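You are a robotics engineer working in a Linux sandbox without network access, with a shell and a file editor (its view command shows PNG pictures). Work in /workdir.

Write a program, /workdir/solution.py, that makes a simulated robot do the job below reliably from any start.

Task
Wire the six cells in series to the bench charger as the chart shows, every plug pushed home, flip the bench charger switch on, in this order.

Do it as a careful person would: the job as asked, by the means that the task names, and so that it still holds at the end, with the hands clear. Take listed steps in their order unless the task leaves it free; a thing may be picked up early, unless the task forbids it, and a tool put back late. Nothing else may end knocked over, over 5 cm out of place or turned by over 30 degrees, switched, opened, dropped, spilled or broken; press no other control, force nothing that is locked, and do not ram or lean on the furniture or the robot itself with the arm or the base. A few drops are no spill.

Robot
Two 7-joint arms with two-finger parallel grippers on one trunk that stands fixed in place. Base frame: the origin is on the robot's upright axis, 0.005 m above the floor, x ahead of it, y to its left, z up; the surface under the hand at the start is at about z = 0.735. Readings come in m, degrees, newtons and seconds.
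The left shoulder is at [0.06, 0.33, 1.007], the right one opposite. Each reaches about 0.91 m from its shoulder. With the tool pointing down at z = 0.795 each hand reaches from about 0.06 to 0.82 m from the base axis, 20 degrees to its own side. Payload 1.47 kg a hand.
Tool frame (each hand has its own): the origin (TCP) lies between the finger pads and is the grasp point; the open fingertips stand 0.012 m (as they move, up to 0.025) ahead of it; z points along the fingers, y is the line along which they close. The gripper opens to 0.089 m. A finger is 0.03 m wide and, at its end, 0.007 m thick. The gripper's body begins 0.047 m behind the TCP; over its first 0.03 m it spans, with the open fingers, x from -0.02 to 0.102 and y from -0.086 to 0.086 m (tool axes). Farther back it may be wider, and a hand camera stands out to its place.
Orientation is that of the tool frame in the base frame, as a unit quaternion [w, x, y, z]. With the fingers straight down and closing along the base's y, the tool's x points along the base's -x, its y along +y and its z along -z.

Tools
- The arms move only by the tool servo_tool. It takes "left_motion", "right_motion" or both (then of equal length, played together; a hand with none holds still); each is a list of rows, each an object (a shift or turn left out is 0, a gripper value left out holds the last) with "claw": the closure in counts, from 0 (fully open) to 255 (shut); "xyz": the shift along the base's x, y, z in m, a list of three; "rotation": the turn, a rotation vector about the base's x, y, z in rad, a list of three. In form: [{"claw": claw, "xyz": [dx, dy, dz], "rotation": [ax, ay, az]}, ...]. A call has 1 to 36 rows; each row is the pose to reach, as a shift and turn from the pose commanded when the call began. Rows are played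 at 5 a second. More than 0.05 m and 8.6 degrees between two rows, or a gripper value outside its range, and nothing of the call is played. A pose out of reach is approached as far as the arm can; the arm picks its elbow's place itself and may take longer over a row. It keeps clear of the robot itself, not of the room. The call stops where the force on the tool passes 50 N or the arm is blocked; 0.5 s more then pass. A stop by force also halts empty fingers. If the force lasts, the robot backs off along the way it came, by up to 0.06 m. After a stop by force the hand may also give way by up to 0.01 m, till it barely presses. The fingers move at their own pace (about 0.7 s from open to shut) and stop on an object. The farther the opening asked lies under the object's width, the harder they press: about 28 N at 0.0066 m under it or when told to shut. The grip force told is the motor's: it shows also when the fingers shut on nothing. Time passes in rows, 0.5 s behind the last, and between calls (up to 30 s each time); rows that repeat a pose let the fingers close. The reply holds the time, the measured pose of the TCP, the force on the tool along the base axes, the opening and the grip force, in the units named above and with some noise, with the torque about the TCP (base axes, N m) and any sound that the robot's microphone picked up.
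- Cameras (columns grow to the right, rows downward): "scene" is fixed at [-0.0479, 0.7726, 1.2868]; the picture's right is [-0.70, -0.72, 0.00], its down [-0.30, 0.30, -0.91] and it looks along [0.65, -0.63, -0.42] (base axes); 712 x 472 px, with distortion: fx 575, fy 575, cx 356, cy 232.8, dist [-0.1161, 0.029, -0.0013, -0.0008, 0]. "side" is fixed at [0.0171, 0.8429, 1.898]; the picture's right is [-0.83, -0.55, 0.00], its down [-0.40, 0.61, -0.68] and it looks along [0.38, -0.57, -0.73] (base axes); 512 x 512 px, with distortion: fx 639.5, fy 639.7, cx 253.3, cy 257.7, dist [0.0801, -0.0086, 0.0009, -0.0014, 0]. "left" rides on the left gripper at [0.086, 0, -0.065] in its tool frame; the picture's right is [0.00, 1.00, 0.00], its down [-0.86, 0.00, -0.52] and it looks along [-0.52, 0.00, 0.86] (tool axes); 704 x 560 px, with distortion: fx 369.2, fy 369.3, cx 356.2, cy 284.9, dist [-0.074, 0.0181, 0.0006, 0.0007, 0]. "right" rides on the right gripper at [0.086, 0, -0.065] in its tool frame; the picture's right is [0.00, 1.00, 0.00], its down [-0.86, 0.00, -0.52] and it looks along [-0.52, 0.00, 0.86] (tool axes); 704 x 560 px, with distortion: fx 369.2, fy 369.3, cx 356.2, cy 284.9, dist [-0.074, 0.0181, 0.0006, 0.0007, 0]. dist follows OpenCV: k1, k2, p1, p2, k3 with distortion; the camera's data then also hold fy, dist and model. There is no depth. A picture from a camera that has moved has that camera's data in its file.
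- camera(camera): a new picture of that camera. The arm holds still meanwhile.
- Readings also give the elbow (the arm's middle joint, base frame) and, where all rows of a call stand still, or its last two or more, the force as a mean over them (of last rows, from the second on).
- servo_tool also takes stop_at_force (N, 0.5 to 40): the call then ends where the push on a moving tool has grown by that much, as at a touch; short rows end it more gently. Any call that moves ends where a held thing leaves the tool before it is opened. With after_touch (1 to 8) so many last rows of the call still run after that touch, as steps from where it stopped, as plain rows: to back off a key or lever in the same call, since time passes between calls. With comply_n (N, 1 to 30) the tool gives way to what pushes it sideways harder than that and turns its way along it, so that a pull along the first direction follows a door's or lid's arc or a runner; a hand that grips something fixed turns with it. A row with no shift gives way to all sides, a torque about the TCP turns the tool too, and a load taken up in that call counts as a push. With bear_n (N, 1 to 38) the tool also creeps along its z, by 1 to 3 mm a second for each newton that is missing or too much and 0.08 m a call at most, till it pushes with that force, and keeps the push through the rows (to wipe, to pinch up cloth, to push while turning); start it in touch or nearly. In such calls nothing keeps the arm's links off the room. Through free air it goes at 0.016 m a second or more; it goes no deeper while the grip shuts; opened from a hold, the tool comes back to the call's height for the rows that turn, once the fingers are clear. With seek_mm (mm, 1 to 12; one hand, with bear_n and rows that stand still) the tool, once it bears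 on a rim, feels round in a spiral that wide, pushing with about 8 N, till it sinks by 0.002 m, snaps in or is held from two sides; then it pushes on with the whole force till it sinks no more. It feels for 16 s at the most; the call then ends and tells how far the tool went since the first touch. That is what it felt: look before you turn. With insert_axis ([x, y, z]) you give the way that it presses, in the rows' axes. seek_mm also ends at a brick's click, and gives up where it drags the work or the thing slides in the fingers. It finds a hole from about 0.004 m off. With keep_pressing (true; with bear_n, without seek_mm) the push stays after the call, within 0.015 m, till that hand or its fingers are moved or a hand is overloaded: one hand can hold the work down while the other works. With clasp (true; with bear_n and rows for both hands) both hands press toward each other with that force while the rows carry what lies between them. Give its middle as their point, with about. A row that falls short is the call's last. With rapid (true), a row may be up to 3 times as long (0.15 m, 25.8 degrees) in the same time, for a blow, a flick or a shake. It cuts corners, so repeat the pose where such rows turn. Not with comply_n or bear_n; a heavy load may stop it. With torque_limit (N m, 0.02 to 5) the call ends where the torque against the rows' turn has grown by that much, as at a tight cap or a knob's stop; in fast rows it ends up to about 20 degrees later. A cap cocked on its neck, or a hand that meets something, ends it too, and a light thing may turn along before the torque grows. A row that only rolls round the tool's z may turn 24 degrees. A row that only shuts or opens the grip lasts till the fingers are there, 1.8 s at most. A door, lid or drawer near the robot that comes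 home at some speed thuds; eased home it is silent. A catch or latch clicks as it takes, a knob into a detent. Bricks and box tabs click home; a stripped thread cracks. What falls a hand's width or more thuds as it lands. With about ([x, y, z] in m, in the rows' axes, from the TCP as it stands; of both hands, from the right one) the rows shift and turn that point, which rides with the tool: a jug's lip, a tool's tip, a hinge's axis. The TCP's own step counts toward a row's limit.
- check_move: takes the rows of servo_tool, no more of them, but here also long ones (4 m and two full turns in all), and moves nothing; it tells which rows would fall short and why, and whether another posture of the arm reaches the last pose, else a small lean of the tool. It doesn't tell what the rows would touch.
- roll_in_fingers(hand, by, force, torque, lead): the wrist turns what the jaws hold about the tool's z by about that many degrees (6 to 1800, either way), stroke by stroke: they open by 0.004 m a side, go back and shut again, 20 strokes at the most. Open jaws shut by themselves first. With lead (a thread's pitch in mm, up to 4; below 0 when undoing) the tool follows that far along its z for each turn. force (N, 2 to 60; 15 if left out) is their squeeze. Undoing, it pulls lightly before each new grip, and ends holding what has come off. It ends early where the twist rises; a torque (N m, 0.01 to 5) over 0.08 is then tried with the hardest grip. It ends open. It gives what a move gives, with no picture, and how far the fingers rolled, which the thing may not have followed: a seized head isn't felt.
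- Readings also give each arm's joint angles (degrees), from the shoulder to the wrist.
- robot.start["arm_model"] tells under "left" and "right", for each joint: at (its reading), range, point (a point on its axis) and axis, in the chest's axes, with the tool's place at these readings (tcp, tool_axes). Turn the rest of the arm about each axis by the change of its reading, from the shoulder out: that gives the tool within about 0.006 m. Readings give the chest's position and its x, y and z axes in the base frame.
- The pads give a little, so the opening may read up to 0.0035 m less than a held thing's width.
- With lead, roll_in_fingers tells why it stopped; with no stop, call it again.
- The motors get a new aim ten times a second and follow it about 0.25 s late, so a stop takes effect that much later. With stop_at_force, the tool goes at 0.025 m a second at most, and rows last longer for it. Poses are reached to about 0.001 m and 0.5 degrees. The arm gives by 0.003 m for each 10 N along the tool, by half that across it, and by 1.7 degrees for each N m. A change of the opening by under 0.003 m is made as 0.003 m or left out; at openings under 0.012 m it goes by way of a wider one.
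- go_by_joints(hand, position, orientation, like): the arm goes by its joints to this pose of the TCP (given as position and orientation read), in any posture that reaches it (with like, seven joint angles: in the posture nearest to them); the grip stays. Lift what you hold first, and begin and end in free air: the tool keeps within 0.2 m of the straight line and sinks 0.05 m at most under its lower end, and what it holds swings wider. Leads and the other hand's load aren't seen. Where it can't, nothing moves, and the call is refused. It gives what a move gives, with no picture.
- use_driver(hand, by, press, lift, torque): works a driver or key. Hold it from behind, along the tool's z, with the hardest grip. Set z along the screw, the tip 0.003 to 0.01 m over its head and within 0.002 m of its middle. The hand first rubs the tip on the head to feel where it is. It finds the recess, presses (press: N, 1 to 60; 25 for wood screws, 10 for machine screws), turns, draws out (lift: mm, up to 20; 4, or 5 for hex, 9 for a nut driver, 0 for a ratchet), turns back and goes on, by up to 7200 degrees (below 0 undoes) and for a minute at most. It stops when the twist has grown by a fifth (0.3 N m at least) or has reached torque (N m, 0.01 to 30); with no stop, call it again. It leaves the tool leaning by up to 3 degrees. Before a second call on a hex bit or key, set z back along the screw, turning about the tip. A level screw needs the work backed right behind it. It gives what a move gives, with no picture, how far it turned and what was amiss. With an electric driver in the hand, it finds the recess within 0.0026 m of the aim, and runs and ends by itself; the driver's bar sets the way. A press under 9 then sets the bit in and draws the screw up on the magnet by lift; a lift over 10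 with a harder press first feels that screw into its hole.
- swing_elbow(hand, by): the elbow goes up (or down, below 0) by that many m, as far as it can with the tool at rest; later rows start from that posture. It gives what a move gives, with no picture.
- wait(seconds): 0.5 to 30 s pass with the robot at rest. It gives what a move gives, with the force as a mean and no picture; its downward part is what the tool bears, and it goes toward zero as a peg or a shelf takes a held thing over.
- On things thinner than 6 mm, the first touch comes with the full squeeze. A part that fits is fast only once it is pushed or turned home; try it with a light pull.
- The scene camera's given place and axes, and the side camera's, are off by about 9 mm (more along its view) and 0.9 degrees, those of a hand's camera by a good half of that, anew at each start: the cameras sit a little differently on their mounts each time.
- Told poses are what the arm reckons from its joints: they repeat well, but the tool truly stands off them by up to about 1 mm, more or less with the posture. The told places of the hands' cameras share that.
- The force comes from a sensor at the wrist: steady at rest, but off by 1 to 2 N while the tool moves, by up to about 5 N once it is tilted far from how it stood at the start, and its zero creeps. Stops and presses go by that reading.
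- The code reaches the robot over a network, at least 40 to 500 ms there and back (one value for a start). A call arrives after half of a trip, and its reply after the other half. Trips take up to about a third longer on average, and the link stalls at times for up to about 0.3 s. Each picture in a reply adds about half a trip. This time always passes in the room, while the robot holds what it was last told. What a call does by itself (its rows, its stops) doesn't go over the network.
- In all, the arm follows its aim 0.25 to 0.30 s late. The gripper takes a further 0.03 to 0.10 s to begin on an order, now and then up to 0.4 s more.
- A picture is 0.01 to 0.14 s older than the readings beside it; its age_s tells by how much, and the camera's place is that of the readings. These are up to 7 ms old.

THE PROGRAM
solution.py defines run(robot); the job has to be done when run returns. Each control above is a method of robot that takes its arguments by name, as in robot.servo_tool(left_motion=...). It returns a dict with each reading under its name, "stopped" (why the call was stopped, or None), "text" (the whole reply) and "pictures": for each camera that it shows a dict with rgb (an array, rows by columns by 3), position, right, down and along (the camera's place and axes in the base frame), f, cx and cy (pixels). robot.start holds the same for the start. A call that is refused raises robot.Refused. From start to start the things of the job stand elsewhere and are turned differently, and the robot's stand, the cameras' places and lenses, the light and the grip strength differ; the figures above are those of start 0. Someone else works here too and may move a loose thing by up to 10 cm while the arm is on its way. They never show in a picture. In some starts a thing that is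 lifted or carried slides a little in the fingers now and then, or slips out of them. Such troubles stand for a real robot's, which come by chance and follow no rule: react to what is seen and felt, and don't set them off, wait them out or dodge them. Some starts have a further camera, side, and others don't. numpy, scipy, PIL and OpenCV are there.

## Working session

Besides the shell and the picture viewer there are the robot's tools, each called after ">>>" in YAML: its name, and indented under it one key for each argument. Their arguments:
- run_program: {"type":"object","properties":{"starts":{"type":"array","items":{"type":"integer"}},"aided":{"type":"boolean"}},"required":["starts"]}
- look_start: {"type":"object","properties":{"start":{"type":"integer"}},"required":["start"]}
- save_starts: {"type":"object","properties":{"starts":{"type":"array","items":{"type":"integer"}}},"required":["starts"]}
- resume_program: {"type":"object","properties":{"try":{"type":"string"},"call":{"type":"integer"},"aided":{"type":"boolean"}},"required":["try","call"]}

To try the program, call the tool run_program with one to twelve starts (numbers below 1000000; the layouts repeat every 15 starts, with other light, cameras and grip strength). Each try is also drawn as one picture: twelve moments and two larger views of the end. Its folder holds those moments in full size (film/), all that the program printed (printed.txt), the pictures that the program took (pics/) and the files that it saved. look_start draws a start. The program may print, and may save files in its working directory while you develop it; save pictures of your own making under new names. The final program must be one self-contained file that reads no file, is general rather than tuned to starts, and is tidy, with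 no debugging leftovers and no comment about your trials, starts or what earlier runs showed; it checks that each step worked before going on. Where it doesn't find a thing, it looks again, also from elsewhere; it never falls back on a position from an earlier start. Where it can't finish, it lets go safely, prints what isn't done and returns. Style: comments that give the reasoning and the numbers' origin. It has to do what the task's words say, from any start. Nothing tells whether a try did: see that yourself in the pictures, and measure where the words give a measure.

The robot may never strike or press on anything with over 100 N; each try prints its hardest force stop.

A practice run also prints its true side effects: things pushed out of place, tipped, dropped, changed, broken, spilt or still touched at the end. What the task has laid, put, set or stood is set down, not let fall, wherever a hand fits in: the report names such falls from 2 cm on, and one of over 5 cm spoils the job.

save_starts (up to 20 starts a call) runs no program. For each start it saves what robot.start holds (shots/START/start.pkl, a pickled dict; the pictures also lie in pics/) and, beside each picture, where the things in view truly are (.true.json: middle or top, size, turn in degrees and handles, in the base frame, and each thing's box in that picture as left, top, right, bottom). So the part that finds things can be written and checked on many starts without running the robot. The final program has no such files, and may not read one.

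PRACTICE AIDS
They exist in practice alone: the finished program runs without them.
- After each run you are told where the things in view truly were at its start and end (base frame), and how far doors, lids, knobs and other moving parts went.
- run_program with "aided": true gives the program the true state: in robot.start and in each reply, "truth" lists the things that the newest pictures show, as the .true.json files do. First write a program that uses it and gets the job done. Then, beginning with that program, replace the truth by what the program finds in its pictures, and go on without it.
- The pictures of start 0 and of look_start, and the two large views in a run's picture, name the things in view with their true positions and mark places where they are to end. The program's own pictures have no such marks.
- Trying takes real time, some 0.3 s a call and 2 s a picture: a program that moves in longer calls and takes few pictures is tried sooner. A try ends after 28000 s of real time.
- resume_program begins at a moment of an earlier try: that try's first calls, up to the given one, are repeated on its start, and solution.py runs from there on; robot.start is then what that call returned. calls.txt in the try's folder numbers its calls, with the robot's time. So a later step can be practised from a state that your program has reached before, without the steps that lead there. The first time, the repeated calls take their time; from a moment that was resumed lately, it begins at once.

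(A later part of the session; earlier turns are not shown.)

View /workdir/v/a.png

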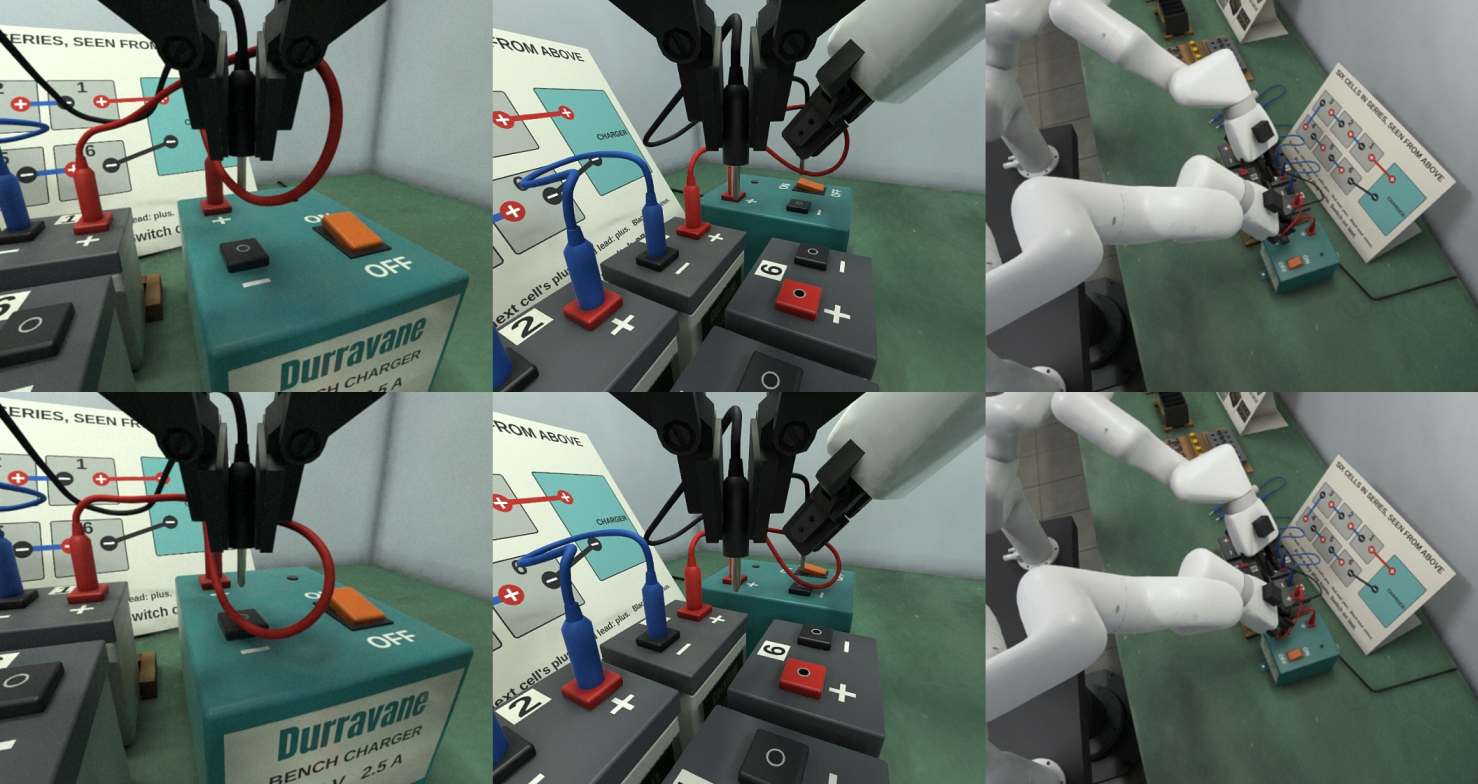

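```bash
cd /workdir && ls && wc -l src/*.py && cat src/e_job.py
```

```text
build.py
common.py
dev.py
e1.py
e2.py
e3.py
e4.py
e5.py
e6.py
ed.py
elb.py
grips.py
hv.py
kin.py
lg.py
lib0.py
pics
pushes.py
runs
shots
show.py
sm.py
solution.py
src
src_v1
src_v2
start0
sv.py
t1.py
t2.py
t3.py
t4.py
t5.py
t6.py
t7.py
t8.py
t9.py
tr_lean.py
tr_look.py
tr_one.py
tr_push.py
tr_str.py
tr_sw.py
tv.py
v
  222 src/a_base.py
  164 src/b_rig.py
  222 src/c_plugs.py
  183 src/d_arms.py
  610 src/e_job.py
   55 src/z_dev.py
 1456 total
# --------------------------------------------------------------------- job

# The chart's leads, each with the sockets for the right and the left hand. A plugging
# hand's camera skims the sockets in front of it and to its left, so those come later.
LEADS = [("red", "charger+", "1+"), ("blue", "1-", "2+"), ("blue", "2-", "3+"),
         ("black", "charger-", "6-"), ("blue", "6+", "5-"), ("blue", "5+", "4-"), ("blue", "4+", "3-")]
CABLE = {"blue": 0.21, "red": 0.33, "black": 0.33}      # lengths, measured in the pictures
SIDE = {"right": -1, "left": 1}
MOST_SETBACKS = 8       # with one lead, before the job is given up

# The fingers slant 39 degrees to a plug that they plug in: under 33 the gripper's back would push
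# the hanging cable, and over 44 the camera would sit on the sockets (over 48 with the pin half in).
SLANT, LEAST_TILT, HOME_TILT, MOST_TILT = 39, 33, 44, 48
PADS = np.array([0.0004, 0, 0.0175])    # the spot of the tool frame that grips a plug 0.02 behind its face

# The gripper's outermost points in the tool frame, at the opening for picking: fingers,
# knuckles, body, camera, the box on its back, and the wrist.
PICK_OPENING = 0.026
GRIPPER = np.array([(x, side * y, z) for side in (1, -1) for xs, y, zs in [
    ((-15, 15), 21, (24, 12)), ((-15, 15), 28, (0, -20)), ((-18, 18), 42, (-35,)),
    ((-20, 20), 66, (-45, -65)), ((-40, 40), 56, (-70, -100, -140)), ((70, 106), 24, (-48, -80)),
    ((-63,), 25, (-85, -120)), ((-45, 45), 45, (-180, -230))] for x in xs for z in zs]) / 1000


def plugging_grip(slant=SLANT):
    """A plug as the fingers hold it for plugging in, in the tool frame."""
    tail = turn(Y, slant) @ -Z
    return Plug(PADS - 0.02 * tail, tail, score=1)


def slant_of(grip):
    return angle_between(grip.tail, -Z)


class Job:
    def __init__(self, robot):
        self.arms = Arms(robot)
        self.rig = None
        self.grips = {}         # by hand: the plug that it holds, in the tool frame
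        self.picker = None      # the hand that still holds its plug as it picked it up
        self.plugged = set()    # the sockets whose plugs have snapped home
        self.setbacks = 0       # with the lead in hand
        self.switched = False

    # ----------------------------------------------------------- looking round

    def facing(self, hand, position):
        """A heading for a hand with its camera under it.

        The hands come from different sides, so that both fit over neighbouring sockets.
        Within 30 degrees of the line from the shoulder the wrist would be straight and lock.
        """
        bearing = heading_of(position - self.arms.shoulder(hand))
        return min(bearing - 30, {"right": 10, "left": -60}[hand])

    def let_go(self, hand, opening):
        self.arms.grip(hand, opening)
        self.grips.pop(hand, None)
        if hand == self.picker:
            self.picker = None

    def park(self, hand):
        self.arms.swing(hand, [0.38, SIDE[hand] * 0.34, 1.1], camera_over(0, 20))

    def find_rig(self):
        """Both cameras look at the sockets from several sides, in both ways that they are used."""
        arms, views = self.arms, []
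        rounds = {
            "right": [((0.50, -0.10, 1.06), camera_over(15, 25)), ((0.55, -0.06, 0.99), camera_over(30, 31)),
                      ((0.50, -0.08, 1.00), camera_under(0, 5)), ((0.52, 0.06, 1.00), camera_under(5, 37)),
                      ((0.58, -0.06, 0.96), camera_under(0, 37))],
            "left": [((0.52, 0.18, 1.06), camera_over(-15, 25)), ((0.55, 0.08, 0.99), camera_over(-30, 31)),
                     ((0.55, 0.16, 1.00), camera_under(-60, 5)), ((0.52, 0.10, 1.00), camera_under(-60, 37)),
                     ((0.60, 0.18, 0.96), camera_under(-60, 37))]}
        # After a setback they look from elsewhere.
        shift = np.array([(0, 0, 0), (0, 0.07, 0.02), (0, -0.07, 0.02), (0.04, 0, 0)][self.setbacks % 4])
        for hand in ("left", "right"):
            self.park(OTHER[hand])
            own = []
            for position, axes in rounds[hand]:
                arms.swing(hand, position + shift, axes)
                arms.wait(0.5)
                own.append(arms.look(hand))
            arms.lenses[hand].gain = mat_gain(own[:3])
            views += own
        keep("calib", views)  #dev
        self.rig = Rig(calibrate(views, list(arms.lenses.values())))
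        log("rig", self.rig.middle, self.rig.yaw, self.rig.bench, [(l.error, l.gain) for l in arms.lenses.values()])  #dev

    # ------------------------------------------------------- off the bench

    def plugs_on_bench(self, view, colour, middle, reach, angles=range(0, 360, 8), step=0.001):
        middle = np.array([middle[0], middle[1], self.rig.bench + RADIUS])
        found = plugs_on_plane(view, colour, middle, Y, X, (reach, reach), angles, step, least=0.58)
        return [plug for plug in found if not self.rig.hides(plug.middle, view)]

    def plan_pick(self, hand, plug, view):
        """The cost and the pose of the best grip on a lying plug; the pose is None if there is none."""
        across = np.cross(Z, plug.tail)
        rgb, valid, _ = view.flatten(plug.middle, across, plug.tail, (0.022, 0.017), 0.001)
        beside = np.abs(np.arange(-22, 23)) > 8
        # Anything but bare mat where the fingers come down would be pinched or pressed.
        litter = ((likeness(cv2.blur(rgb, (3, 3)), "mat") < 0.3) & valid)[:, beside].mean()
        best = (np.inf, None)
        for flip, tilt, lean in itertools.product((0, 180), (0, 15, 30), (0, -8, 8)):
            heading = heading_of(turn(Z, flip) @ plug.tail)
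            axes = turn(plug.tail, lean) @ camera_over(heading, tilt)
            # The fingertips' lowest edge comes beside the plug's middle, 1 mm over the bench.
            position = plug.middle - axes @ [-0.0003 * tilt, 0, 0.02]
            lowest = (position + GRIPPER @ axes.T)[:, 2].min()
            position = position + turn(plug.tail, lean) @ Z * (self.rig.bench + 0.001 - lowest)
            clear = min(self.rig.clearance(position + GRIPPER @ axes.T - back * axes[:, 2]).min() for back in (0, 0.06))
            twist = abs(heading - heading_of(position - self.arms.shoulder(hand)))
            # The wrist must also be able to turn on, the short way, to face the other hand.
            if (clear > 0.004 and twist < 125 and abs(heading + SIDE[hand] * 70) < 170
                    and self.arms.stretch(hand, position - 0.07 * axes[:, 2], axes) < 0.615):
                cost = (20 * litter + 150 * max(0.02 - clear, 0) + tilt / 60 + abs(lean) / 10 + flip / 90
                        + 3 * (1 - plug.score))
                best = min(best, (cost, (position, axes)), key=lambda plan: plan[0])
        return best

    def search_bench(self, colour):
        """The hand, a plug of that colour and the pose to grip it in; the hands look until one is found."""
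        spots = [("left", 0.45, 0.22), ("left", 0.62, 0.34), ("right", 0.55, -0.3), ("right", 0.42, -0.15),
                 ("left", 0.45, 0.5), ("right", 0.66, -0.36)]
        # The blue leads are laid out on the left, the charger's on the right.
        spots.sort(key=lambda spot: (spot[0] == "left") != (colour == "blue"))
        for hand, x, y in spots:
            y += self.rig.middle[1] - 0.04
            if self.arms.position(OTHER[hand])[1] * SIDE[hand] > -0.15:
                self.park(OTHER[hand])
            self.arms.swing(hand, [x, y, 1.05], camera_over(0, 28))
            self.arms.grip(hand, FULL_OPENING)
            view = self.arms.look(hand)
            keep("bench", (view, colour, self.rig))  #dev
            plans = [(*self.plan_pick(hand, plug, view), plug) for plug in self.plugs_on_bench(view, colour, (x + 0.04, y), 0.3)]
            log("plans", [(round(float(c), 2), p) for c, _, p in plans])  #dev
            # Near leads go first, so that far ones are not dragged across them.
            plans = sorted((plan for plan in plans if plan[1]), key=lambda plan: plan[0] + 4 * plan[2].face[0])
            if plans:
                return hand, plans[0][2], plans[0][1]
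        raise Trouble(f"no {colour} lead was found within reach")

    def pick(self, colour):
        """One hand lifts a lead by a plug until it hangs free in front of the cells."""
        arms = self.arms
        hand, plug, (position, axes) = self.search_bench(colour)
        near = position - 0.065 * axes[:, 2]
        high = np.array([min(near[0], 0.62), near[1], self.rig.bench + 0.22])
        arms.follow({hand: [(high, axes), (near, axes)]}, {hand: PICK_OPENING})
        try:
            view = arms.look(hand)
            keep("close", (view, colour, self.rig, plug))  #dev
            found = self.plugs_on_bench(view, colour, plug.middle, 0.05, heading_of(plug.tail) + np.arange(-14, 15, 2))
            found = [close for close in found if np.linalg.norm(close.middle - plug.middle) < 0.015]
            log("close", found)  #dev
            pose = self.plan_pick(hand, found[0], view)[1] if found else None
            if pose is None:
                raise Trouble(f"the {colour} plug is no longer where it was seen")
            position, axes = pose
            arms.place(hand, position + 0.007 * Z, axes)
            # The fingertips feel for the bench, then clear it by what they advance in shutting.
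            arms.nudge(hand, -0.013 * Z, 7, stop_at_force=4)
            log("touch", arms.position(hand) - position)  #dev
            arms.nudge(hand, 0.0022 * Z, 1)
            arms.grip(hand, 0)
            if not arms.holds_plug(hand):
                arms.grip(hand, PICK_OPENING)
                raise Trouble(f"the fingers missed the {colour} plug")
        except Trouble:
            arms.follow({hand: [(near, axes), (high, axes)]})
            raise
        self.grips[hand], self.picker = found[0].within(*arms.pose(hand)), hand
        top = self.rig.bench + CABLE[colour] + 0.09
        arms.follow({hand: [(near + 0.02 * Z, axes), (np.array([min(near[0], 0.52), near[1], top]), axes),
                            (np.array([0.40, near[1], top + 0.04]), axes)]}, pace=0.028)

    # ---------------------------------------------------------- in the air

    def station(self, taker, colour):
        """Where a plug is to hang for the taker, in the free strip before the cells.

        Blue plugs hang higher than the blue loops that the right camera sees behind them.
        Long leads hang lower, since the other hand must hold them a lead's length higher.
        """
        y, short, long = {"right": (0.05, 0.245, 0.195), "left": (0.07, 0.19, 0.13)}[taker]
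        return np.array([0.44, y, self.rig.bench + (short if colour == "blue" else long)])

    def taking_pose(self, hand, plug, back=0.0, aside=0.0, least_tilt=LEAST_TILT):
        """The pose that has the plug between the pads, drawn back level and turned about it.

        The cable keeps some of a bend, so the plug hangs leaning. The hand follows that as far as it
        can; a lean of up to 20 degrees to the side is left for the shutting fingers to set right.
        """
        heading = self.facing(hand, plug.face) + aside
        away, left = (np.degrees(np.arctan2(plug.tail @ level(heading + way), plug.tail[2])) for way in (0, 90))
        tilt = np.clip(SLANT - away, least_tilt, 65 - 10 * (self.setbacks // 2 % 2))
        axes = turn(level(heading), np.clip(left, -20, 20) - left) @ camera_under(heading, tilt)
        return plug.at(0.02) - axes @ PADS - back * level(heading), axes

    def offering_pose(self, holder, colour):
        """The holder's pose in which the lead's other plug hangs at the other hand's station."""
        grip = self.grips[holder]
        # The first headings mostly turn the plug's lean to the side; after a setback others are tried.
        if holder == self.picker:
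            axes = camera_over(-SIDE[holder] * (70, 45, 90)[self.setbacks % 3], 20)
        else:
            axes = camera_under({"right": (20, -15, 5), "left": (-120, -70, -150)}[holder][self.setbacks // 3 % 3], -8)
        # The stiff cable arches out, and hangs down the less the steeper it leaves the hand
        # (measured where it leaves level and 45 degrees upward).
        tail = axes @ grip.tail
        out, down = 0.07 - 0.04 * tail[2], CABLE[colour] + 0.008 - 0.065 * tail[2]
        above = self.station(OTHER[holder], colour) - out * unit(tail * [1, 1, 0]) + down * Z
        return above - axes @ grip.middle, axes

    def sight_hanging(self, hand, colour, guess, reach):
        view = self.arms.look(hand)
        keep("hang", (view, colour, guess, reach))  #dev
        # Plugs that already stand in their sockets must not be taken for it.
        standing = [self.rig.sockets[name] + Z * BODY / 2 - view.position for name in self.plugged]
        plug = next((plug for plug in hanging_plugs(view, colour, guess, reach)
                     if all(angle_between(plug.middle - view.position, sight) > 1.5 for sight in standing)), None)
        log("hanging", plug, "guess", guess)  #dev
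        self.check_grips()
        return view, plug

    def await_rest(self, hand, colour, guess):
        """The hanging plug, once two pictures in a row show it in the same direction."""
        sights = []
        # Uneven pauses, lest they keep time with the swing.
        for pause in (0.5, 2.3, 2.6, 2.9, 3.2, 2.4, 2.7, 3.0, 3.3, 2.5):
            view, plug = self.sight_hanging(hand, colour, guess, 0.1)
            sights.append(plug.middle - view.position if plug else None)
            if plug and len(sights) > 1 and sights[-2] is not None and angle_between(*sights[-2:]) < 0.6:
                return plug
            self.arms.wait(pause)
        raise Trouble(f"no {colour} plug was seen hanging at rest")

    def measure_hanging(self, hand, colour, plug):
        """The plug's exact pose: two near views 28 degrees apart tell its distance and its lean."""
        views, plugs = [], []
        for aside in (-28, 0):
            upright = Plug(plug.middle - Z * BODY / 2, Z)
            self.arms.move(hand, *self.taking_pose(hand, upright, back=0.05, aside=aside), opening=0.07)
            view, plug = self.sight_hanging(hand, colour, plug.middle, 0.04)
            if plug is None:
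                raise Trouble(f"the hanging {colour} plug went out of sight")
            views.append(view)
            plugs.append(plug)
        plug = fit_plug(views, triangulate(views, plugs))
        keep("fit", (views, plugs, plug))  #dev
        log("fit", plug, "from", triangulate(views, plugs))  #dev
< truncated lines 306-376 >
...pper, upper_axes = self.offering_pose(other, colour)
        heading, station = self.facing(hand, self.station(hand, colour)), self.station(hand, colour)
        axes = camera_under(heading, np.clip(slant_of(grip), LEAST_TILT, 55))
        sleeve = self.grips[other].placed(upper, upper_axes).at(0.04)
        way = turn(level(heading + 90), np.clip(slant_of(grip) - SLANT, 0, 18)) @ unit(station - sleeve)
        lower = sleeve + (CABLE[colour] - 0.03) * way - axes @ grip.at(0.04)
        apart = SIDE[hand] * 0.04 * Y
        arms.follow({other: [(upper - apart, upper_axes), (upper, upper_axes)],
                     hand: [(lower + apart - 0.08 * way, axes), (lower, axes)]}, pace=0.028)
        arms.nudge(hand, 0.045 * way, 28, stop_at_force=3)
        log("taut", np.linalg.norm(grip.placed(*arms.pose(hand)).at(0.04) - sleeve))  #dev
        slack = station - axes @ grip.middle
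        arms.move(hand, slack, axes, pace=0.015)
        self.check_grips()
        self.let_go(hand, 0.05)
        arms.move(hand, slack - 0.07 * level(heading))

    def measure_grips(self, colour):
        """Each camera sees its own plug from the front and the other's from the side, against the bare wall."""
        arms = self.arms
        right = np.array([0.42, self.rig.middle[1] - 0.02, self.rig.bench + 0.22])
        places = {"right": right, "left": right + [0.07, 0.10, 0]}
        arms.follow({hand: [(place, camera_under(self.facing(hand, place), SLANT))] for hand, place in places.items()})
        self.check_grips()
        views = {hand: arms.look(hand) for hand in HANDS}
        keep("held", (views, colour, dict(self.grips)))  #dev
        for hand in HANDS:
            holder = (views[hand].tcp, views[hand].tool_axes)
            self.grips[hand] = held_plug(list(views.values()), colour, holder, self.grips[hand])
            log("held", hand, self.grips[hand], "slant %.1f" % slant_of(self.grips[hand]), "tip", self.grips[hand].at(-PIN))  #dev

    def fit_to_plug(self, hand):
        """Whether the pads have enough of the plug, and it can be set upright into a socket."""
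        grip = self.grips[hand]
        # The socket straightens a plug that is 3 degrees off.
        return grip.score > 0.55 and 28 < slant_of(grip) < MOST_TILT + 3 and np.linalg.norm(grip.at(0.02) - PADS) < 0.009

    # ------------------------------------------------------------ plugging in

    def plugging_pose(self, hand, name, height):
        """The pose that has the held plug upright, its pin's tip so high over the socket."""
        grip, socket = self.grips[hand], self.rig.sockets[name]
        heading = self.facing(hand, socket)
        if name == "3-":
            heading = self.rig.yaw - 80      # from the side, as the plug in 4+ stands in front of it
        axes = camera_under(heading, min(slant_of(grip), MOST_TILT))
        return socket + height * Z - axes @ grip.at(-PIN), axes

    def carry_over(self, name):
        """The right hand brings its plug over the socket, and the left keeps the lead's other end beside it."""
        position, axes = self.plugging_pose("right", name, 0.03)
        left = position + self.rig.axes @ [0.015, 0.13, 0.015]
        self.arms.follow({"right": [(position, axes)], "left": [(left, camera_under(self.facing("left", left), SLANT))]})

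    def recheck_grip(self, hand, colour):
        """Both cameras look whether the plug has slid in the fingers; returns their views, its own first."""
        self.check_grips()
        views = [self.arms.look(hand), self.arms.look(OTHER[hand])]
        again = held_plug(views, colour, (views[0].tcp, views[0].tool_axes), self.grips[hand])
        keep("socket", (*views, colour, self.rig, self.grips[hand]))  #dev
        log("again", hand, again, "tip moved", again.at(-PIN) - self.grips[hand].at(-PIN))  #dev
        # Against the cluttered cells this measure scatters by up to 1.8 mm, so less is no slide.
        if again.score > 0.7 and np.linalg.norm(again.at(-PIN) - self.grips[hand].at(-PIN)) > 0.0018:
            self.grips[hand] = again
        return views

    def aim(self, hand, name, colour):
        """Plug and socket are measured anew from just above, since the cells stand loose."""
        hover = self.plugging_pose(hand, name, (0.03, 0.015, 0.045)[self.setbacks % 3])
        if not self.arms.is_at(hand, *hover):
            self.arms.move(hand, *hover)
        socket = self.rig.sockets[name]
        for reach, view in itertools.product((0.008, 0.018), self.recheck_grip(hand, colour)):
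            ring = socket_ring(view, socket, reach)
            if ring is not None:
                break
        else:
            raise Trouble(f"the socket {name} was not seen")
        self.rig.sockets[name] = view.at_height(ring, socket[2])[0]
        log("socket moved", name, self.rig.sockets[name] - socket)  #dev
        if len(self.grips) == 2 and not self.fit_to_plug(hand):
            raise Trouble(f"the plug for {name} has slid too far in the fingers")
        self.arms.place(hand, *self.plugging_pose(hand, name, 0.003))

    def pin_depth(self, hand):
        return self.rig.middle[2] - self.grips[hand].placed(*self.arms.pose(hand)).at(-PIN)[2]

    def enter(self, hand):
        """Sets the pin half way into the bore, which takes under 7 N; tells whether it went in."""
        self.arms.nudge(hand, -0.014 * Z, 9, stop_at_force=9)
        log("entered", self.pin_depth(hand), self.arms.force(hand))  #dev
        # Only a pin that stands on the rim may feel round: one in the bore would drag the cell along.
        if self.pin_depth(hand) < 0.0025:
            self.arms.nudge(hand, np.zeros(3), 2, bear_n=10, seek_mm=3, insert_axis=[0, 0, -1])
            log("NOTE sought", self.pin_depth(hand))  #dev
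        self.check_grips()
        return self.pin_depth(hand) > (0.005 if self.setbacks else 0.0075)

    def grip_afresh(self, hand, name):
        """While the socket holds the plug upright, the fingers take it in the proper grip."""
        self.arms.ease(hand)
        depth = min(self.pin_depth(hand), DETENT)
        self.arms.grip(hand, 0.018)
        self.grips[hand] = plugging_grip()
        self.arms.travel({hand: [self.plugging_pose(hand, name, -depth)]}, {}, 0.01)
        self.arms.grip(hand, 0)
        log("NOTE afresh", depth)  #dev
        if not self.arms.holds_plug(hand):
            raise Stuck(f"the plug in {name} got away before it was home")

    def push(self, hand, unloaded):
        """Pushes the plug on until it snaps home, and tells whether it did; unloaded is the force's zero.

        Each step of 3.5 mm adds about 5 N, as the arm gives. The hand yields to what pushes it sideways.
        """
        arms = self.arms
        for _ in range(12):
            force, depth = arms.force(hand) - unloaded, self.pin_depth(hand)
            log("push", depth, force, arms.heard("snap"))  #dev
            if arms.heard("snap") or force[2] > 37 or depth > PIN + 0.002:
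                break
            arms.nudge(hand, 0.0002 * force * [1, 1, 0] - (0.0035 + max(DETENT - depth, 0)) * Z, 3)
        arms.ease(hand)
        return arms.heard("snap")

    def plug_in(self, hand, name, colour):
        """The hand pushes its plug into the socket until it snaps, lets go and backs off."""
        arms = self.arms
        self.aim(hand, name, colour)
        unloaded, grip, home = arms.force(hand), self.grips[hand], False
        arms.sounds.clear()
        if self.enter(hand):
            if slant_of(grip) < HOME_TILT and np.linalg.norm(grip.at(0.02) - PADS) < 0.004:
                home = self.push(hand, unloaded)
            if not home:
                self.grip_afresh(hand, name)
                home = self.push(hand, unloaded)
        if not home:
            # A snap may go unheard: a plug that is all the way in and bears a light pull is home too.
            arms.nudge(hand, (self.pin_depth(hand) + 0.01) * Z, 20, stop_at_force=8)
            if self.pin_depth(hand) < DETENT:
                arms.nudge(hand, (self.pin_depth(hand) + 0.02) * Z, 8)
                raise Trouble(f"the plug did not snap into {name}")
        log("pushed", self.plugging_pose(hand, name, 0)[0] - arms.position(hand))  #dev
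        self.plugged.add(name)
        self.let_go(hand, 0.021)
        position, axes = arms.pose(hand)
        clear = position - 0.045 * axes[:, 2]
        away = clear - 0.1 * unit(axes[:, 2] * [1, 1, 0]) + [0, SIDE[hand] * 0.04, 0.04]
        arms.follow({hand: [(clear, axes), (away, steeper(axes, 22))]})

    # ----------------------------------------------------------- the switch

    def switch_on(self):
        """The edge of the shut fingers presses the rocker's far end, which is marked ON."""
        arms, rig = self.arms, self.rig
        axes = camera_over(rig.yaw + 20, 25)
        lookout = rig.place(ROCKER) + [-0.07, (-0.04, 0.01, -0.07)[self.setbacks % 3], 0.19]
        arms.swing("right", lookout, axes)
        arms.grip("right", 0)
        before = arms.look("right")
        keep("switch", (before, rig))  #dev
        rocker = rig.rocker(before)
        if rocker is None:
            raise Trouble("the charger's switch was not found")
        position = rocker + rig.axes @ [0.009, 0, 0] - axes @ [-0.014, 0, 0.025]
        arms.move("right", position + 0.06 * Z)
        arms.place("right", position + 0.01 * Z)
        arms.sounds.clear()
        # The push grows by 5 N at a time, up to the 35 N that a switch may take.
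        for _ in range(12):
            arms.nudge("right", -0.006 * Z, 4, stop_at_force=5)
            clicked = arms.heard("click")
            if clicked or arms.force("right")[2] > 38 or arms.position("right")[2] < position[2] - 0.012:
                break
        log("switch", clicked, arms.force("right"), arms.position("right") - position)  #dev
        arms.nudge("right", 0.06 * Z - arms.strain["right"], 5)
        arms.move("right", lookout)
        after = arms.look("right")
        keep("switch", (after, rig))  #dev
        log("lamp", rig.lamp(before), rig.lamp(after))  #dev
        self.switched = clicked or rig.lamp(after) > rig.lamp(before) + 30
        if not self.switched:
            raise Trouble("the switch did not click, and the lamp stayed dark")

    # ------------------------------------------------------------ the whole

    def check_grips(self):
        lost = [hand for hand in self.grips if not self.arms.holds_plug(hand)]
        if lost:
            raise Trouble(f"the plug slipped out of the {lost[0]} hand")

    def withdraw(self, hand):
        """An empty hand backs off to its own side of the strip before the cells.

        The fingers point steeply down, as the arm would else fold and stick its elbow out sideways.
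        """
        position, axes = self.arms.pose(hand)
        side = SIDE[hand] * max(SIDE[hand] * position[1], 0.2)
        self.arms.move(hand, [0.5, side, max(position[2], self.rig.bench + 0.3)], steeper(axes, 12))

    def regroup(self):
        """After a trouble: hands without a plug open and give way."""
        self.arms.wait(0.5)
        for hand in HANDS:
            if not (hand in self.grips and self.arms.holds_plug(hand)):
                self.let_go(hand, 0.04)
                position, axes = self.arms.pose(hand)
                self.arms.move(hand, position - 0.05 * axes[:, 2])
                self.withdraw(hand)

    def next_step(self, colour, sockets):
        """Does whatever comes next for this lead, from what the hands hold now."""
        if sockets["right"] in self.plugged:
            if "left" not in self.grips:
                raise Stuck(f"the plug for {sockets['left']} has slipped onto the cells")
            self.plug_in("left", sockets["left"], colour)
            for hand in HANDS:
                self.withdraw(hand)
        elif not self.grips:
            self.pick(colour)
        elif len(self.grips) == 1:
            self.take(OTHER[next(iter(self.grips))], colour)
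        elif self.picker:
            self.hand_over(colour)
        elif unfit := [hand for hand in HANDS if not self.fit_to_plug(hand)]:
            self.straighten(unfit[0], colour)
        else:
            self.measure_grips(colour)
            if not all(self.fit_to_plug(hand) for hand in HANDS):
                raise Trouble(f"a {colour} plug sits badly in the fingers")
            self.carry_over(sockets["right"])
            self.plug_in("right", sockets["right"], colour)

    def persist(self, done, step, *arguments):
        """Repeats the step until done, regrouping after each trouble; too many of them end the job."""
        self.setbacks, shaken = 0, False
        while shaken or not done():
            try:
                if shaken:
                    shaken = False
                    self.regroup()
                else:
                    checkpoint(self)  #dev
                    step(*arguments)
            except (Trouble, self.arms.robot.Refused) as trouble:
                log("TROUBLE", trouble)  #dev
                keep("trouble", [self.arms.look(hand) for hand in HANDS] + [self.arms.robot.camera(camera="scene")["pictures"]["scene"]["rgb"]])  #dev
                self.setbacks, shaken = self.setbacks + 1, self.rig is not None
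                if self.setbacks > MOST_SETBACKS:
                    raise

    def do(self):
        self.persist(lambda: self.rig, self.find_rig)
        for colour, right, left in LEADS:
            self.persist(lambda: left in self.plugged, self.next_step, colour, {"right": right, "left": left})
        self.persist(lambda: self.switched, self.switch_on)

    def stand_clear(self):
        """A lead that is still in hand is laid down before the cells, and both hands are parked."""
        arms = self.arms
        if self.rig and not self.switched:
            self.regroup()
        if self.grips and len(self.plugged) % 2 == 0:
            spots = {hand: np.array([0.44, 0.06 + SIDE[hand] * 0.075, self.rig.bench]) for hand in self.grips}
            axes = {hand: camera_over(-SIDE[hand] * 70, 30) if hand == self.picker
                    else camera_under(self.facing(hand, spots[hand]), 30) for hand in self.grips}
            arms.follow({hand: [(spot + 0.25 * Z, axes[hand]), (spot + 0.06 * Z, axes[hand])]
                         for hand, spot in spots.items()})
        for hand in list(self.grips):
            self.let_go(hand, 0.04)
            self.withdraw(hand)
        for hand in HANDS:
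            self.park(hand)

    def undone(self):
        return ([f"the plug in {name}" for name in SOCKETS if name not in self.plugged]
                + ([] if self.switched else ["the charger's switch"]))


def run(robot):
    job = Job(robot)
    for part in (job.do, job.stand_clear):
        try:
            part()
        except (Trouble, Stuck, robot.Refused) as trouble:
            print(f"giving up: {trouble}")
    print("not done: " + ", ".join(job.undone()) if job.undone() else "all plugs are home and the charger is on")
```

```bash
cd /workdir && cat src/d_arms.py && cat build.py ed.py src/z_dev.py
```

```text
# -------------------------------------------------------------------- arms

FULL_OPENING = 0.089


class Arms:
    """Moves both arms to poses, each a pair of TCP and tool axes, and takes their pictures."""

    def __init__(self, robot):
        self.robot, self.reading = robot, robot.start
        self.sounds = []        # what the microphone picked up since this was last cleared
        self.strain = {hand: np.zeros(3) for hand in HANDS}     # the commanded place less the measured one
        self.model = robot.start["arm_model"]
        self.chest = np.array(robot.start["chest position"])
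        self.lenses = {hand: Lens() for hand in HANDS}
        for hand, lens in self.lenses.items():
            view = View(robot.start["pictures"][hand], lens, self.opening(hand))
            lens.told_place = (view.told_position - self.position(hand)) @ view.tool_axes

    def position(self, hand):
        return np.array(self.reading[f"{hand}_position"])

    def axes(self, hand):
        return Rotation.from_quat(np.roll(self.reading[f"{hand}_orientation"], -1)).as_matrix()

    def pose(self, hand):
        return self.position(hand), self.axes(hand)

    def force(self, hand):
        return np.array(self.reading[f"{hand}_force"])

    def opening(self, hand):
        return self.reading[f"{hand}_opening"]

    def holds_plug(self, hand):
        """A plug is 0.012 thick, and the opening may read up to 0.0035 less."""
        return 0.0085 < self.opening(hand) < 0.0135 and self.reading[f"{hand}_finger_force"] > 8

    def heard(self, sound):
        return any(sound in line for line in self.sounds)

    def shoulder(self, hand):
        return self.chest + self.model[hand]["point"][0]

    def call(self, tool, **arguments):
        reply = getattr(self.robot, tool)(**arguments)
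        self.sounds += [line for line in reply["text"].splitlines() if line.startswith("heard")]
        return reply

    def look(self, hand):
        return View(self.call("camera", camera=hand)["pictures"][hand], self.lenses[hand], self.opening(hand))

    def wait(self, seconds):
        self.reading = self.call("wait", seconds=seconds)

    def play(self, rows, **options):
        self.reading = self.call("servo_tool", **{f"{hand}_motion": rows[hand] for hand in rows}, **options)

    def grip(self, hand, opening):
        self.play({hand: [{"claw": claw(opening)}] * 2})

    def nudge(self, hand, shift, count, **options):
        """A shift of the commanded pose, in so many rows; for moves in touch with something."""
        commanded = self.position(hand) + self.strain[hand] + shift
        self.play({hand: [{"xyz": (shift * k / count).tolist()} for k in range(1, count + 1)]}, **options)
        # A stop sets the commanded pose to where the tool got.
        self.strain[hand] = np.zeros(3) if self.reading["stopped"] or not shift.any() else commanded - self.position(hand)

    def ease(self, hand):
        """The hand stays where it is, but presses no more."""
        if np.linalg.norm(self.strain[hand]) > 0.001:
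            self.nudge(hand, -self.strain[hand], 3)

    def move(self, hand, position, axes=None, opening=None, pace=0.035):
        pose = (position, self.axes(hand) if axes is None else axes)
        self.follow({hand: [pose]}, {hand: opening}, pace)

    def place(self, hand, position, axes=None):
        """A slow, exact move: what the first one leaves over is made good."""
        for _ in range(3):
            self.move(hand, position, axes, pace=0.02)
            if np.linalg.norm(self.position(hand) - position) < 0.0006:
                break

    def follow(self, paths, openings=None, pace=0.035):
        """Hands go through their lists of poses together; hands that are held up go a little way back."""
        poses = self.travel(paths, openings or {}, pace)
        stopped = self.reading["stopped"]
        if not stopped and all(self.is_at(hand, *path[-1]) for hand, path in paths.items()):
            return
        if not (stopped and "left the tool" in stopped):
            gaps = sum(np.array([rows_between(pose, self.pose(hand), pace) for pose in poses[hand]]) for hand in poses)
            self.travel({hand: poses[hand][gaps.argmin()::-1][1:4] or poses[hand][:1] for hand in poses}, {}, pace)
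        raise Trouble(f"a move of the {' and '.join(paths)} hand fell short ({stopped or 'out of reach'})")

    def travel(self, paths, openings, pace):
        """Plays the paths at pace m a row at most, and returns each hand's poses row by row.

        The speed eases in and out, so that leads swing little and the arms
        are at rest when the call returns.
        """
        paths = {hand: [self.pose(hand), *path] for hand, path in paths.items()}
        legs = np.max([[max(rows_between(a, b, pace), 0.01) for a, b in itertools.pairwise(path)]
                       for path in paths.values()], axis=0)
        marks = np.r_[0, np.cumsum(legs)]
        speeds = np.convolve(np.ones(int(np.ceil(marks[-1]))), [0.35, 0.35, 0.22, 0.08, 0])
        stages = np.interp(np.cumsum(speeds) / speeds.sum() * marks[-1], marks, range(len(marks)))
        poses = {hand: [path[0]] + [between(path, stage) for stage in stages] for hand, path in paths.items()}
        for first in range(0, len(stages), 36):
            rows = {}
            for hand in paths:
                self.strain[hand] = np.zeros(3)
                origin, *coming = poses[hand][first:first + 37]
                rows[hand] = [{"xyz": (position - origin[0]).tolist(), "rotation": rotvec(axes @ origin[1].T).tolist()}
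                              for position, axes in coming]
                if openings.get(hand) is not None:
                    rows[hand][0]["claw"] = claw(openings[hand])
            self.play(rows)
            if self.reading["stopped"]:
                break
        return poses

    def is_at(self, hand, position, axes):
        return (np.linalg.norm(self.position(hand) - position) < 0.008
                and np.linalg.norm(rotvec(axes @ self.axes(hand).T)) < np.radians(5))

    def swing(self, hand, position, axes):
        """By the joints into the posture with the elbow up, which keeps it off the wall and the other arm."""
        try:
            self.reading = self.call(
                "go_by_joints", hand=hand, position=[float(c) for c in position], like=self.posture(hand, position, axes).tolist(),
                orientation=np.roll(Rotation.from_matrix(axes).as_quat(), 1).tolist())
        except self.robot.Refused as refusal:
            raise Trouble(f"the {hand} arm could not swing: {refusal}") from refusal
        if self.reading["stopped"] or not self.is_at(hand, position, axes):
            raise Trouble(f"the {hand} arm did not finish its swing")

    def posture(self, hand, position, axes):
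        """Joint angles for a pose, with the upper arm and the forearm rolled as little as may be."""
        model = self.model[hand]

        def misfit(angles):
            turned, shifted = np.eye(3), self.chest
            for axis, point, change in zip(model["axis"], model["point"], angles - model["at"]):
                step = turn(axis, change)
                turned, shifted = turned @ step, shifted + turned @ (point - step @ point)
            return np.r_[(turned @ model["tcp"] + shifted - position) * 1000,
                         rotvec(turned @ np.transpose(model["tool_axes"]) @ axes.T) * 300,
                         angles[2] * 0.03, angles[4] * 0.01]

        low, high = np.transpose(model["range"])
        bearing = heading_of(position - 0.2 * axes[:, 2] - self.shoulder(hand)) * model["axis"][0][2]
        bend = max(60 - 1.3 * angle_between(axes[:, 2], -Z), 10)
        tries = [least_squares(misfit, [bearing, 10, 0, 110, 0, bend, roll], bounds=(low + 3, high - 3), max_nfev=60)
                 for roll in (0, -120, 120)]
        return min(tries, key=lambda solution: solution.cost).x

    def stretch(self, hand, position, axes):
        """How far the wrist is from the shoulder; 0.64 is a straight arm.

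        The wrist stands 0.247 behind the TCP and 0.076 off the tool's axis (arm model).
        """
        reach = position - 0.247 * axes[:, 2] - self.shoulder(hand)
        along = reach @ axes[:, 2]
        return np.hypot(along, np.linalg.norm(reach - along * axes[:, 2]) - 0.076)


def claw(opening):
    return int(round(255 * (1 - opening / FULL_OPENING)))


def rows_between(a, b, pace):
    """How many rows the way between two poses takes; a row may turn 8.6 degrees."""
    return max(np.linalg.norm(np.subtract(b[0], a[0])) / pace, np.degrees(np.linalg.norm(rotvec(b[1] @ a[1].T))) / 7.5)


def between(path, stage):
    """The pose at a fractional index of a list of poses."""
    k = min(int(stage), len(path) - 2)
    (a, a_axes), (b, b_axes), part = path[k], path[k + 1], stage - k
    return a + part * np.subtract(b, a), cv2.Rodrigues(part * rotvec(b_axes @ a_axes.T))[0] @ a_axes


"""build.py [final] [resume=runs/..../k0012_state.pk] [trial=file.py]"""
import sys,glob,base64,os,re
a=dict((x.split('=')+[1])[:2] for x in sys.argv[1:])
s=''.join(open(f).read() for f in sorted(glob.glob('/workdir/src/[a-y]_*.py')))
if 'final' in a:
    s=''.join(l for l in s.splitlines(True) if not l.rstrip().endswith('#dev'))
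else:
    s+=open('/workdir/src/z_dev.py').read()
    r=a.get('resume')
    s+='RESUME = %r\n'%((int(os.path.basename(r)[1:5]),base64.b64encode(open(r,'rb').read()).decode()) if r else None,)
    if 'trial' in a: s+=open(a['trial']).read()
compile(s,'solution.py','exec')
open('/workdir/solution.py','w').write(s);print(len(s.splitlines()),'lines')
def sub(f,a,b):
    f='/workdir/src/'+f; s=open(f).read(); assert s.count(a)==1,(f,a,s.count(a)); open(f,'w').write(s.replace(a,b))
def between(f,a,b,new):
    f='/workdir/src/'+f; s=open(f).read(); i=s.index(a); j=s.index(b,i) if b else len(s); open(f,'w').write(s[:i]+new+s[j:])
A,B,C,D,E='a_base.py b_rig.py c_plugs.py d_arms.py e_job.py'.split()


# ===== practice only =====
import pickle as _pk, time as _time, traceback as _tb, base64 as _b64, copy as _copy
np.set_printoptions(precision=4, suppress=True, linewidth=250, legacy="1.25")
_S = {"n": 0, "t": 0.0, "k": 0, "t0": _time.time()}
def log(*a):
    with open("log.txt", "a") as f: print("[%d %.0f]" % (_S["n"], _S["t"]), *a, file=f)
class _P(_pk.Pickler):
    def persistent_id(self, o):
        if isinstance(o, type) and o.__name__ in ("View", "Lens", "Plug", "Rig"): return ("class", o.__name__)
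        if isinstance(o, np.ndarray) and o.dtype == np.uint8 and o.ndim == 3: return ("png", cv2.imencode(".png", o)[1].tobytes())
class _U(_pk.Unpickler):
    def persistent_load(self, p):
        return globals()[p[1]] if p[0] == "class" else cv2.imdecode(np.frombuffer(p[1], np.uint8), 1)
def keep(tag, obj):
    with open("k%04d_%s.pk" % (_S["n"], tag), "wb") as f: _P(f).dump(obj)
def checkpoint(job):
    keep("state", ({k: v for k, v in vars(job).items() if k != "arms"}, {k: v for k, v in vars(job.arms).items() if k not in ("robot", "reading")}))
    log("CHECKPOINT")
class _Robot:
    def __init__(s, r): s.r = r; s.start = r.start; s.Refused = r.Refused
    def __getattr__(s, name):
        def call(**kw):
            t = _time.time()
            try: r = getattr(s.r, name)(**kw)
            except s.r.Refused as e:
                log("REFUSED", name, e); raise
            _S["n"] += 1; _S["t"] = r.get("t", _S["t"])
            hs = [h for h in HANDS if h + "_motion" in kw or kw.get("hand") == h or name == "wait"]
            opts = {k: v for k, v in kw.items() if not k.endswith("_motion") and k not in ("hand", "position", "orientation", "like")}
            o = "  . %s %s %.0fs" % (name[:5], opts or "", _time.time() - t)
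            for h in hs:
                o += " | %s %s F%s op %.4f/%.0f J%s e%s" % (h[0].upper(), r[h + "_position"], r[h + "_force"], r[h + "_opening"], r[h + "_finger_force"], np.round(r[h + "_joint angles"]).astype(int).tolist(), np.round(r[h + "_elbow"], 2).tolist())
            if r.get("stopped"): o += " STOPPED " + str(r["stopped"])
            if name == "camera": o += str([(t["centre"]) for t in r.get("truth", []) if t["centre"][2] > 0.77 and "plug" in t["name"]])
            else: o += "".join(" >> " + x[:400] for x in r["text"].split("\n") if x and not x.startswith(("left_", "right_", "chest", "t:", "stopped", "truth", "left joints", "right joints")))
            log(o.replace(", ", ","))
            return r
        return call
_run = run
def run(robot):
    try:
        if RESUME:
            import io
            _S["n"] = RESUME[0]
            def init(self, robot):
                j, a = _U(io.BytesIO(_b64.b64decode(RESUME[1]))).load()
                self.arms = Arms.__new__(Arms); vars(self.arms).update(a); vars(self).update(j)
                self.arms.robot = robot; self.arms.sounds = []; self.arms.strain = {h: np.zeros(3) for h in HANDS}; self.arms.wait(0.5)
            Job.__init__ = init
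        (globals().get("trial") or _run)(_Robot(robot))
    except Exception:
        log(_tb.format_exc()); print(_tb.format_exc().strip().split("\n")[-1][-150:])
    print("calls", _S["n"], "sim", _S["t"], "real", round(_time.time() - _S["t0"]))
```

```bash
cd /workdir && sed -n 222,318p src/e_job.py
```

```text
                     if all(angle_between(plug.middle - view.position, sight) > 1.5 for sight in standing)), None)
        log("hanging", plug, "guess", guess)  #dev
        self.check_grips()
        return view, plug

    def await_rest(self, hand, colour, guess):
        """The hanging plug, once two pictures in a row show it in the same direction."""
        sights = []
        # Uneven pauses, lest they keep time with the swing.
        for pause in (0.5, 2.3, 2.6, 2.9, 3.2, 2.4, 2.7, 3.0, 3.3, 2.5):
            view, plug = self.sight_hanging(hand, colour, guess, 0.1)
            sights.append(plug.middle - view.position if plug else None)
            if plug and len(sights) > 1 and sights[-2] is not None and angle_between(*sights[-2:]) < 0.6:
                return plug
            self.arms.wait(pause)
        raise Trouble(f"no {colour} plug was seen hanging at rest")

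    def measure_hanging(self, hand, colour, plug):
        """The plug's exact pose: two near views 28 degrees apart tell its distance and its lean."""
        views, plugs = [], []
        for aside in (-28, 0):
            upright = Plug(plug.middle - Z * BODY / 2, Z)
            self.arms.move(hand, *self.taking_pose(hand, upright, back=0.05, aside=aside), opening=0.07)
            view, plug = self.sight_hanging(hand, colour, plug.middle, 0.04)
            if plug is None:
                raise Trouble(f"the hanging {colour} plug went out of sight")
            views.append(view)
            plugs.append(plug)
        plug = fit_plug(views, triangulate(views, plugs))
        keep("fit", (views, plugs, plug))  #dev
        log("fit", plug, "from", triangulate(views, plugs))  #dev
        if plug.score < 0.55 or plug.tail[2] < 0.5 or self.rig.clearance(plug.face) < 0.015:
            raise Trouble(f"the hanging {colour} plug could not be measured")
        return plug

    def follow_plug(self, hand, colour, plug):
        """Where the plug that should now hang between the open fingers truly is."""
        view, seen = self.sight_hanging(hand, colour, plug.middle, 0.04)
        keep("between", (view, colour, plug))  #dev
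        if seen is None:
            raise Trouble(f"the hanging {colour} plug went out of sight")
        sight, distance = unit(seen.middle - view.position), np.linalg.norm(plug.middle - view.position)
        guesses = [Plug(view.position + (distance + ahead) * sight - plug.tail * BODY / 2, plug.tail)
                   for ahead in (0, 0.008, 0.016, 0.024)]
        best = max((fit_plug([view], guess) for guess in guesses),
                   key=lambda fit: fit.score - 3 * np.linalg.norm(fit.middle - plug.middle))
        log("between", best, "moved", best.at(0.02) - plug.at(0.02))  #dev
        # One view tells the place well enough, but not the lean.
        return Plug(best.at(0.02) - 0.02 * plug.tail, plug.tail) if best.score > 0.75 else plug

    def take(self, hand, colour):
        """The hand takes the plug that hangs from the other hand, in the plugging grip."""
        arms, holder, station = self.arms, OTHER[hand], self.station(hand, colour)
        position, axes = self.offering_pose(holder, colour)
        # Upward first, in case the free plug has fallen onto something.
        lifted = np.maximum(arms.position(holder), [-1, -1, position[2] - 0.08])
        arms.follow({holder: [(lifted, arms.axes(holder)), (position, axes)]}, pace=0.025)
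        arms.swing(hand, *self.taking_pose(hand, Plug(station, Z), back=0.1, aside=-12))
        arms.grip(hand, FULL_OPENING)
        plug = self.measure_hanging(hand, colour, self.await_rest(hand, colour, station))
        # A plug that leans away by over 12 degrees would sit too slanted in the fingers,
        # so the hand then comes from the side on which it does so least.
        heading, tilt = self.facing(hand, plug.face), LEAST_TILT
        aside = min((0, -14, -28), key=lambda aside: max(plug.tail @ level(heading + aside), 0.21))
        arms.move(hand, *self.taking_pose(hand, plug, 0.035, aside), opening=0.04)
        for _ in range(3):
            arms.move(hand, *self.taking_pose(hand, plug, 0, aside, tilt), pace=0.015)
            aimed, plug = plug, self.follow_plug(hand, colour, plug)
            if np.linalg.norm(plug.face - aimed.face) < 0.0035:
                break
            # Where the cable bulges, the gripper's back pushes it ahead. A degree of tilt frees 1.7 mm.
            pushed = max((plug.face - aimed.face) @ level(heading + aside), 0)
            tilt = angle_between(arms.axes(hand)[:, 2], -Z) + pushed / 0.0017
        arms.grip(hand, 0)
        if not arms.holds_plug(hand):
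            raise Trouble(f"the fingers missed the hanging {colour} plug")
        tail = plug.within(*arms.pose(hand)).tail
        self.grips[hand] = plugging_grip(np.degrees(np.arctan2(-tail[0], -tail[2])))

    def hand_over(self, colour):
        """The hand that picked the lead up lets go, and its plug is left hanging from the other hand."""
        arms, hand, other = self.arms, self.picker, OTHER[self.picker]
        # High enough that the plug does not reach the bench. It is let go a little beside where
        # it will hang, so that it swings little, and with the fingers down, so that it falls clear.
        keeper = np.array([0.42, arms.position(other)[1], self.rig.bench + CABLE[colour] + 0.04])
        beside = keeper + {"left": [0.07, 0.15, 0], "right": [0.0, -0.16, 0]}[hand] + (0.21 - CABLE[colour]) * Z
        axes = camera_over({"right": 35, "left": -70}[hand], 0)
        halfway = (arms.position(hand) + beside) / 2 + SIDE[hand] * 0.03 * Y
        rising = [((arms.position(other) + keeper) / 2, arms.axes(other)), (keeper, arms.axes(other))]
        arms.follow({hand: [(halfway, axes), (beside, axes)], other: rising}, pace=0.028)
        self.check_grips()
        self.let_go(hand, 0.05)
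        arms.move(hand, beside + [-0.02, SIDE[hand] * 0.13, 0.04])

    def straighten(self, hand, colour):
        """The hand draws its badly held plug taut under the other hand, and leaves it hanging there.
```

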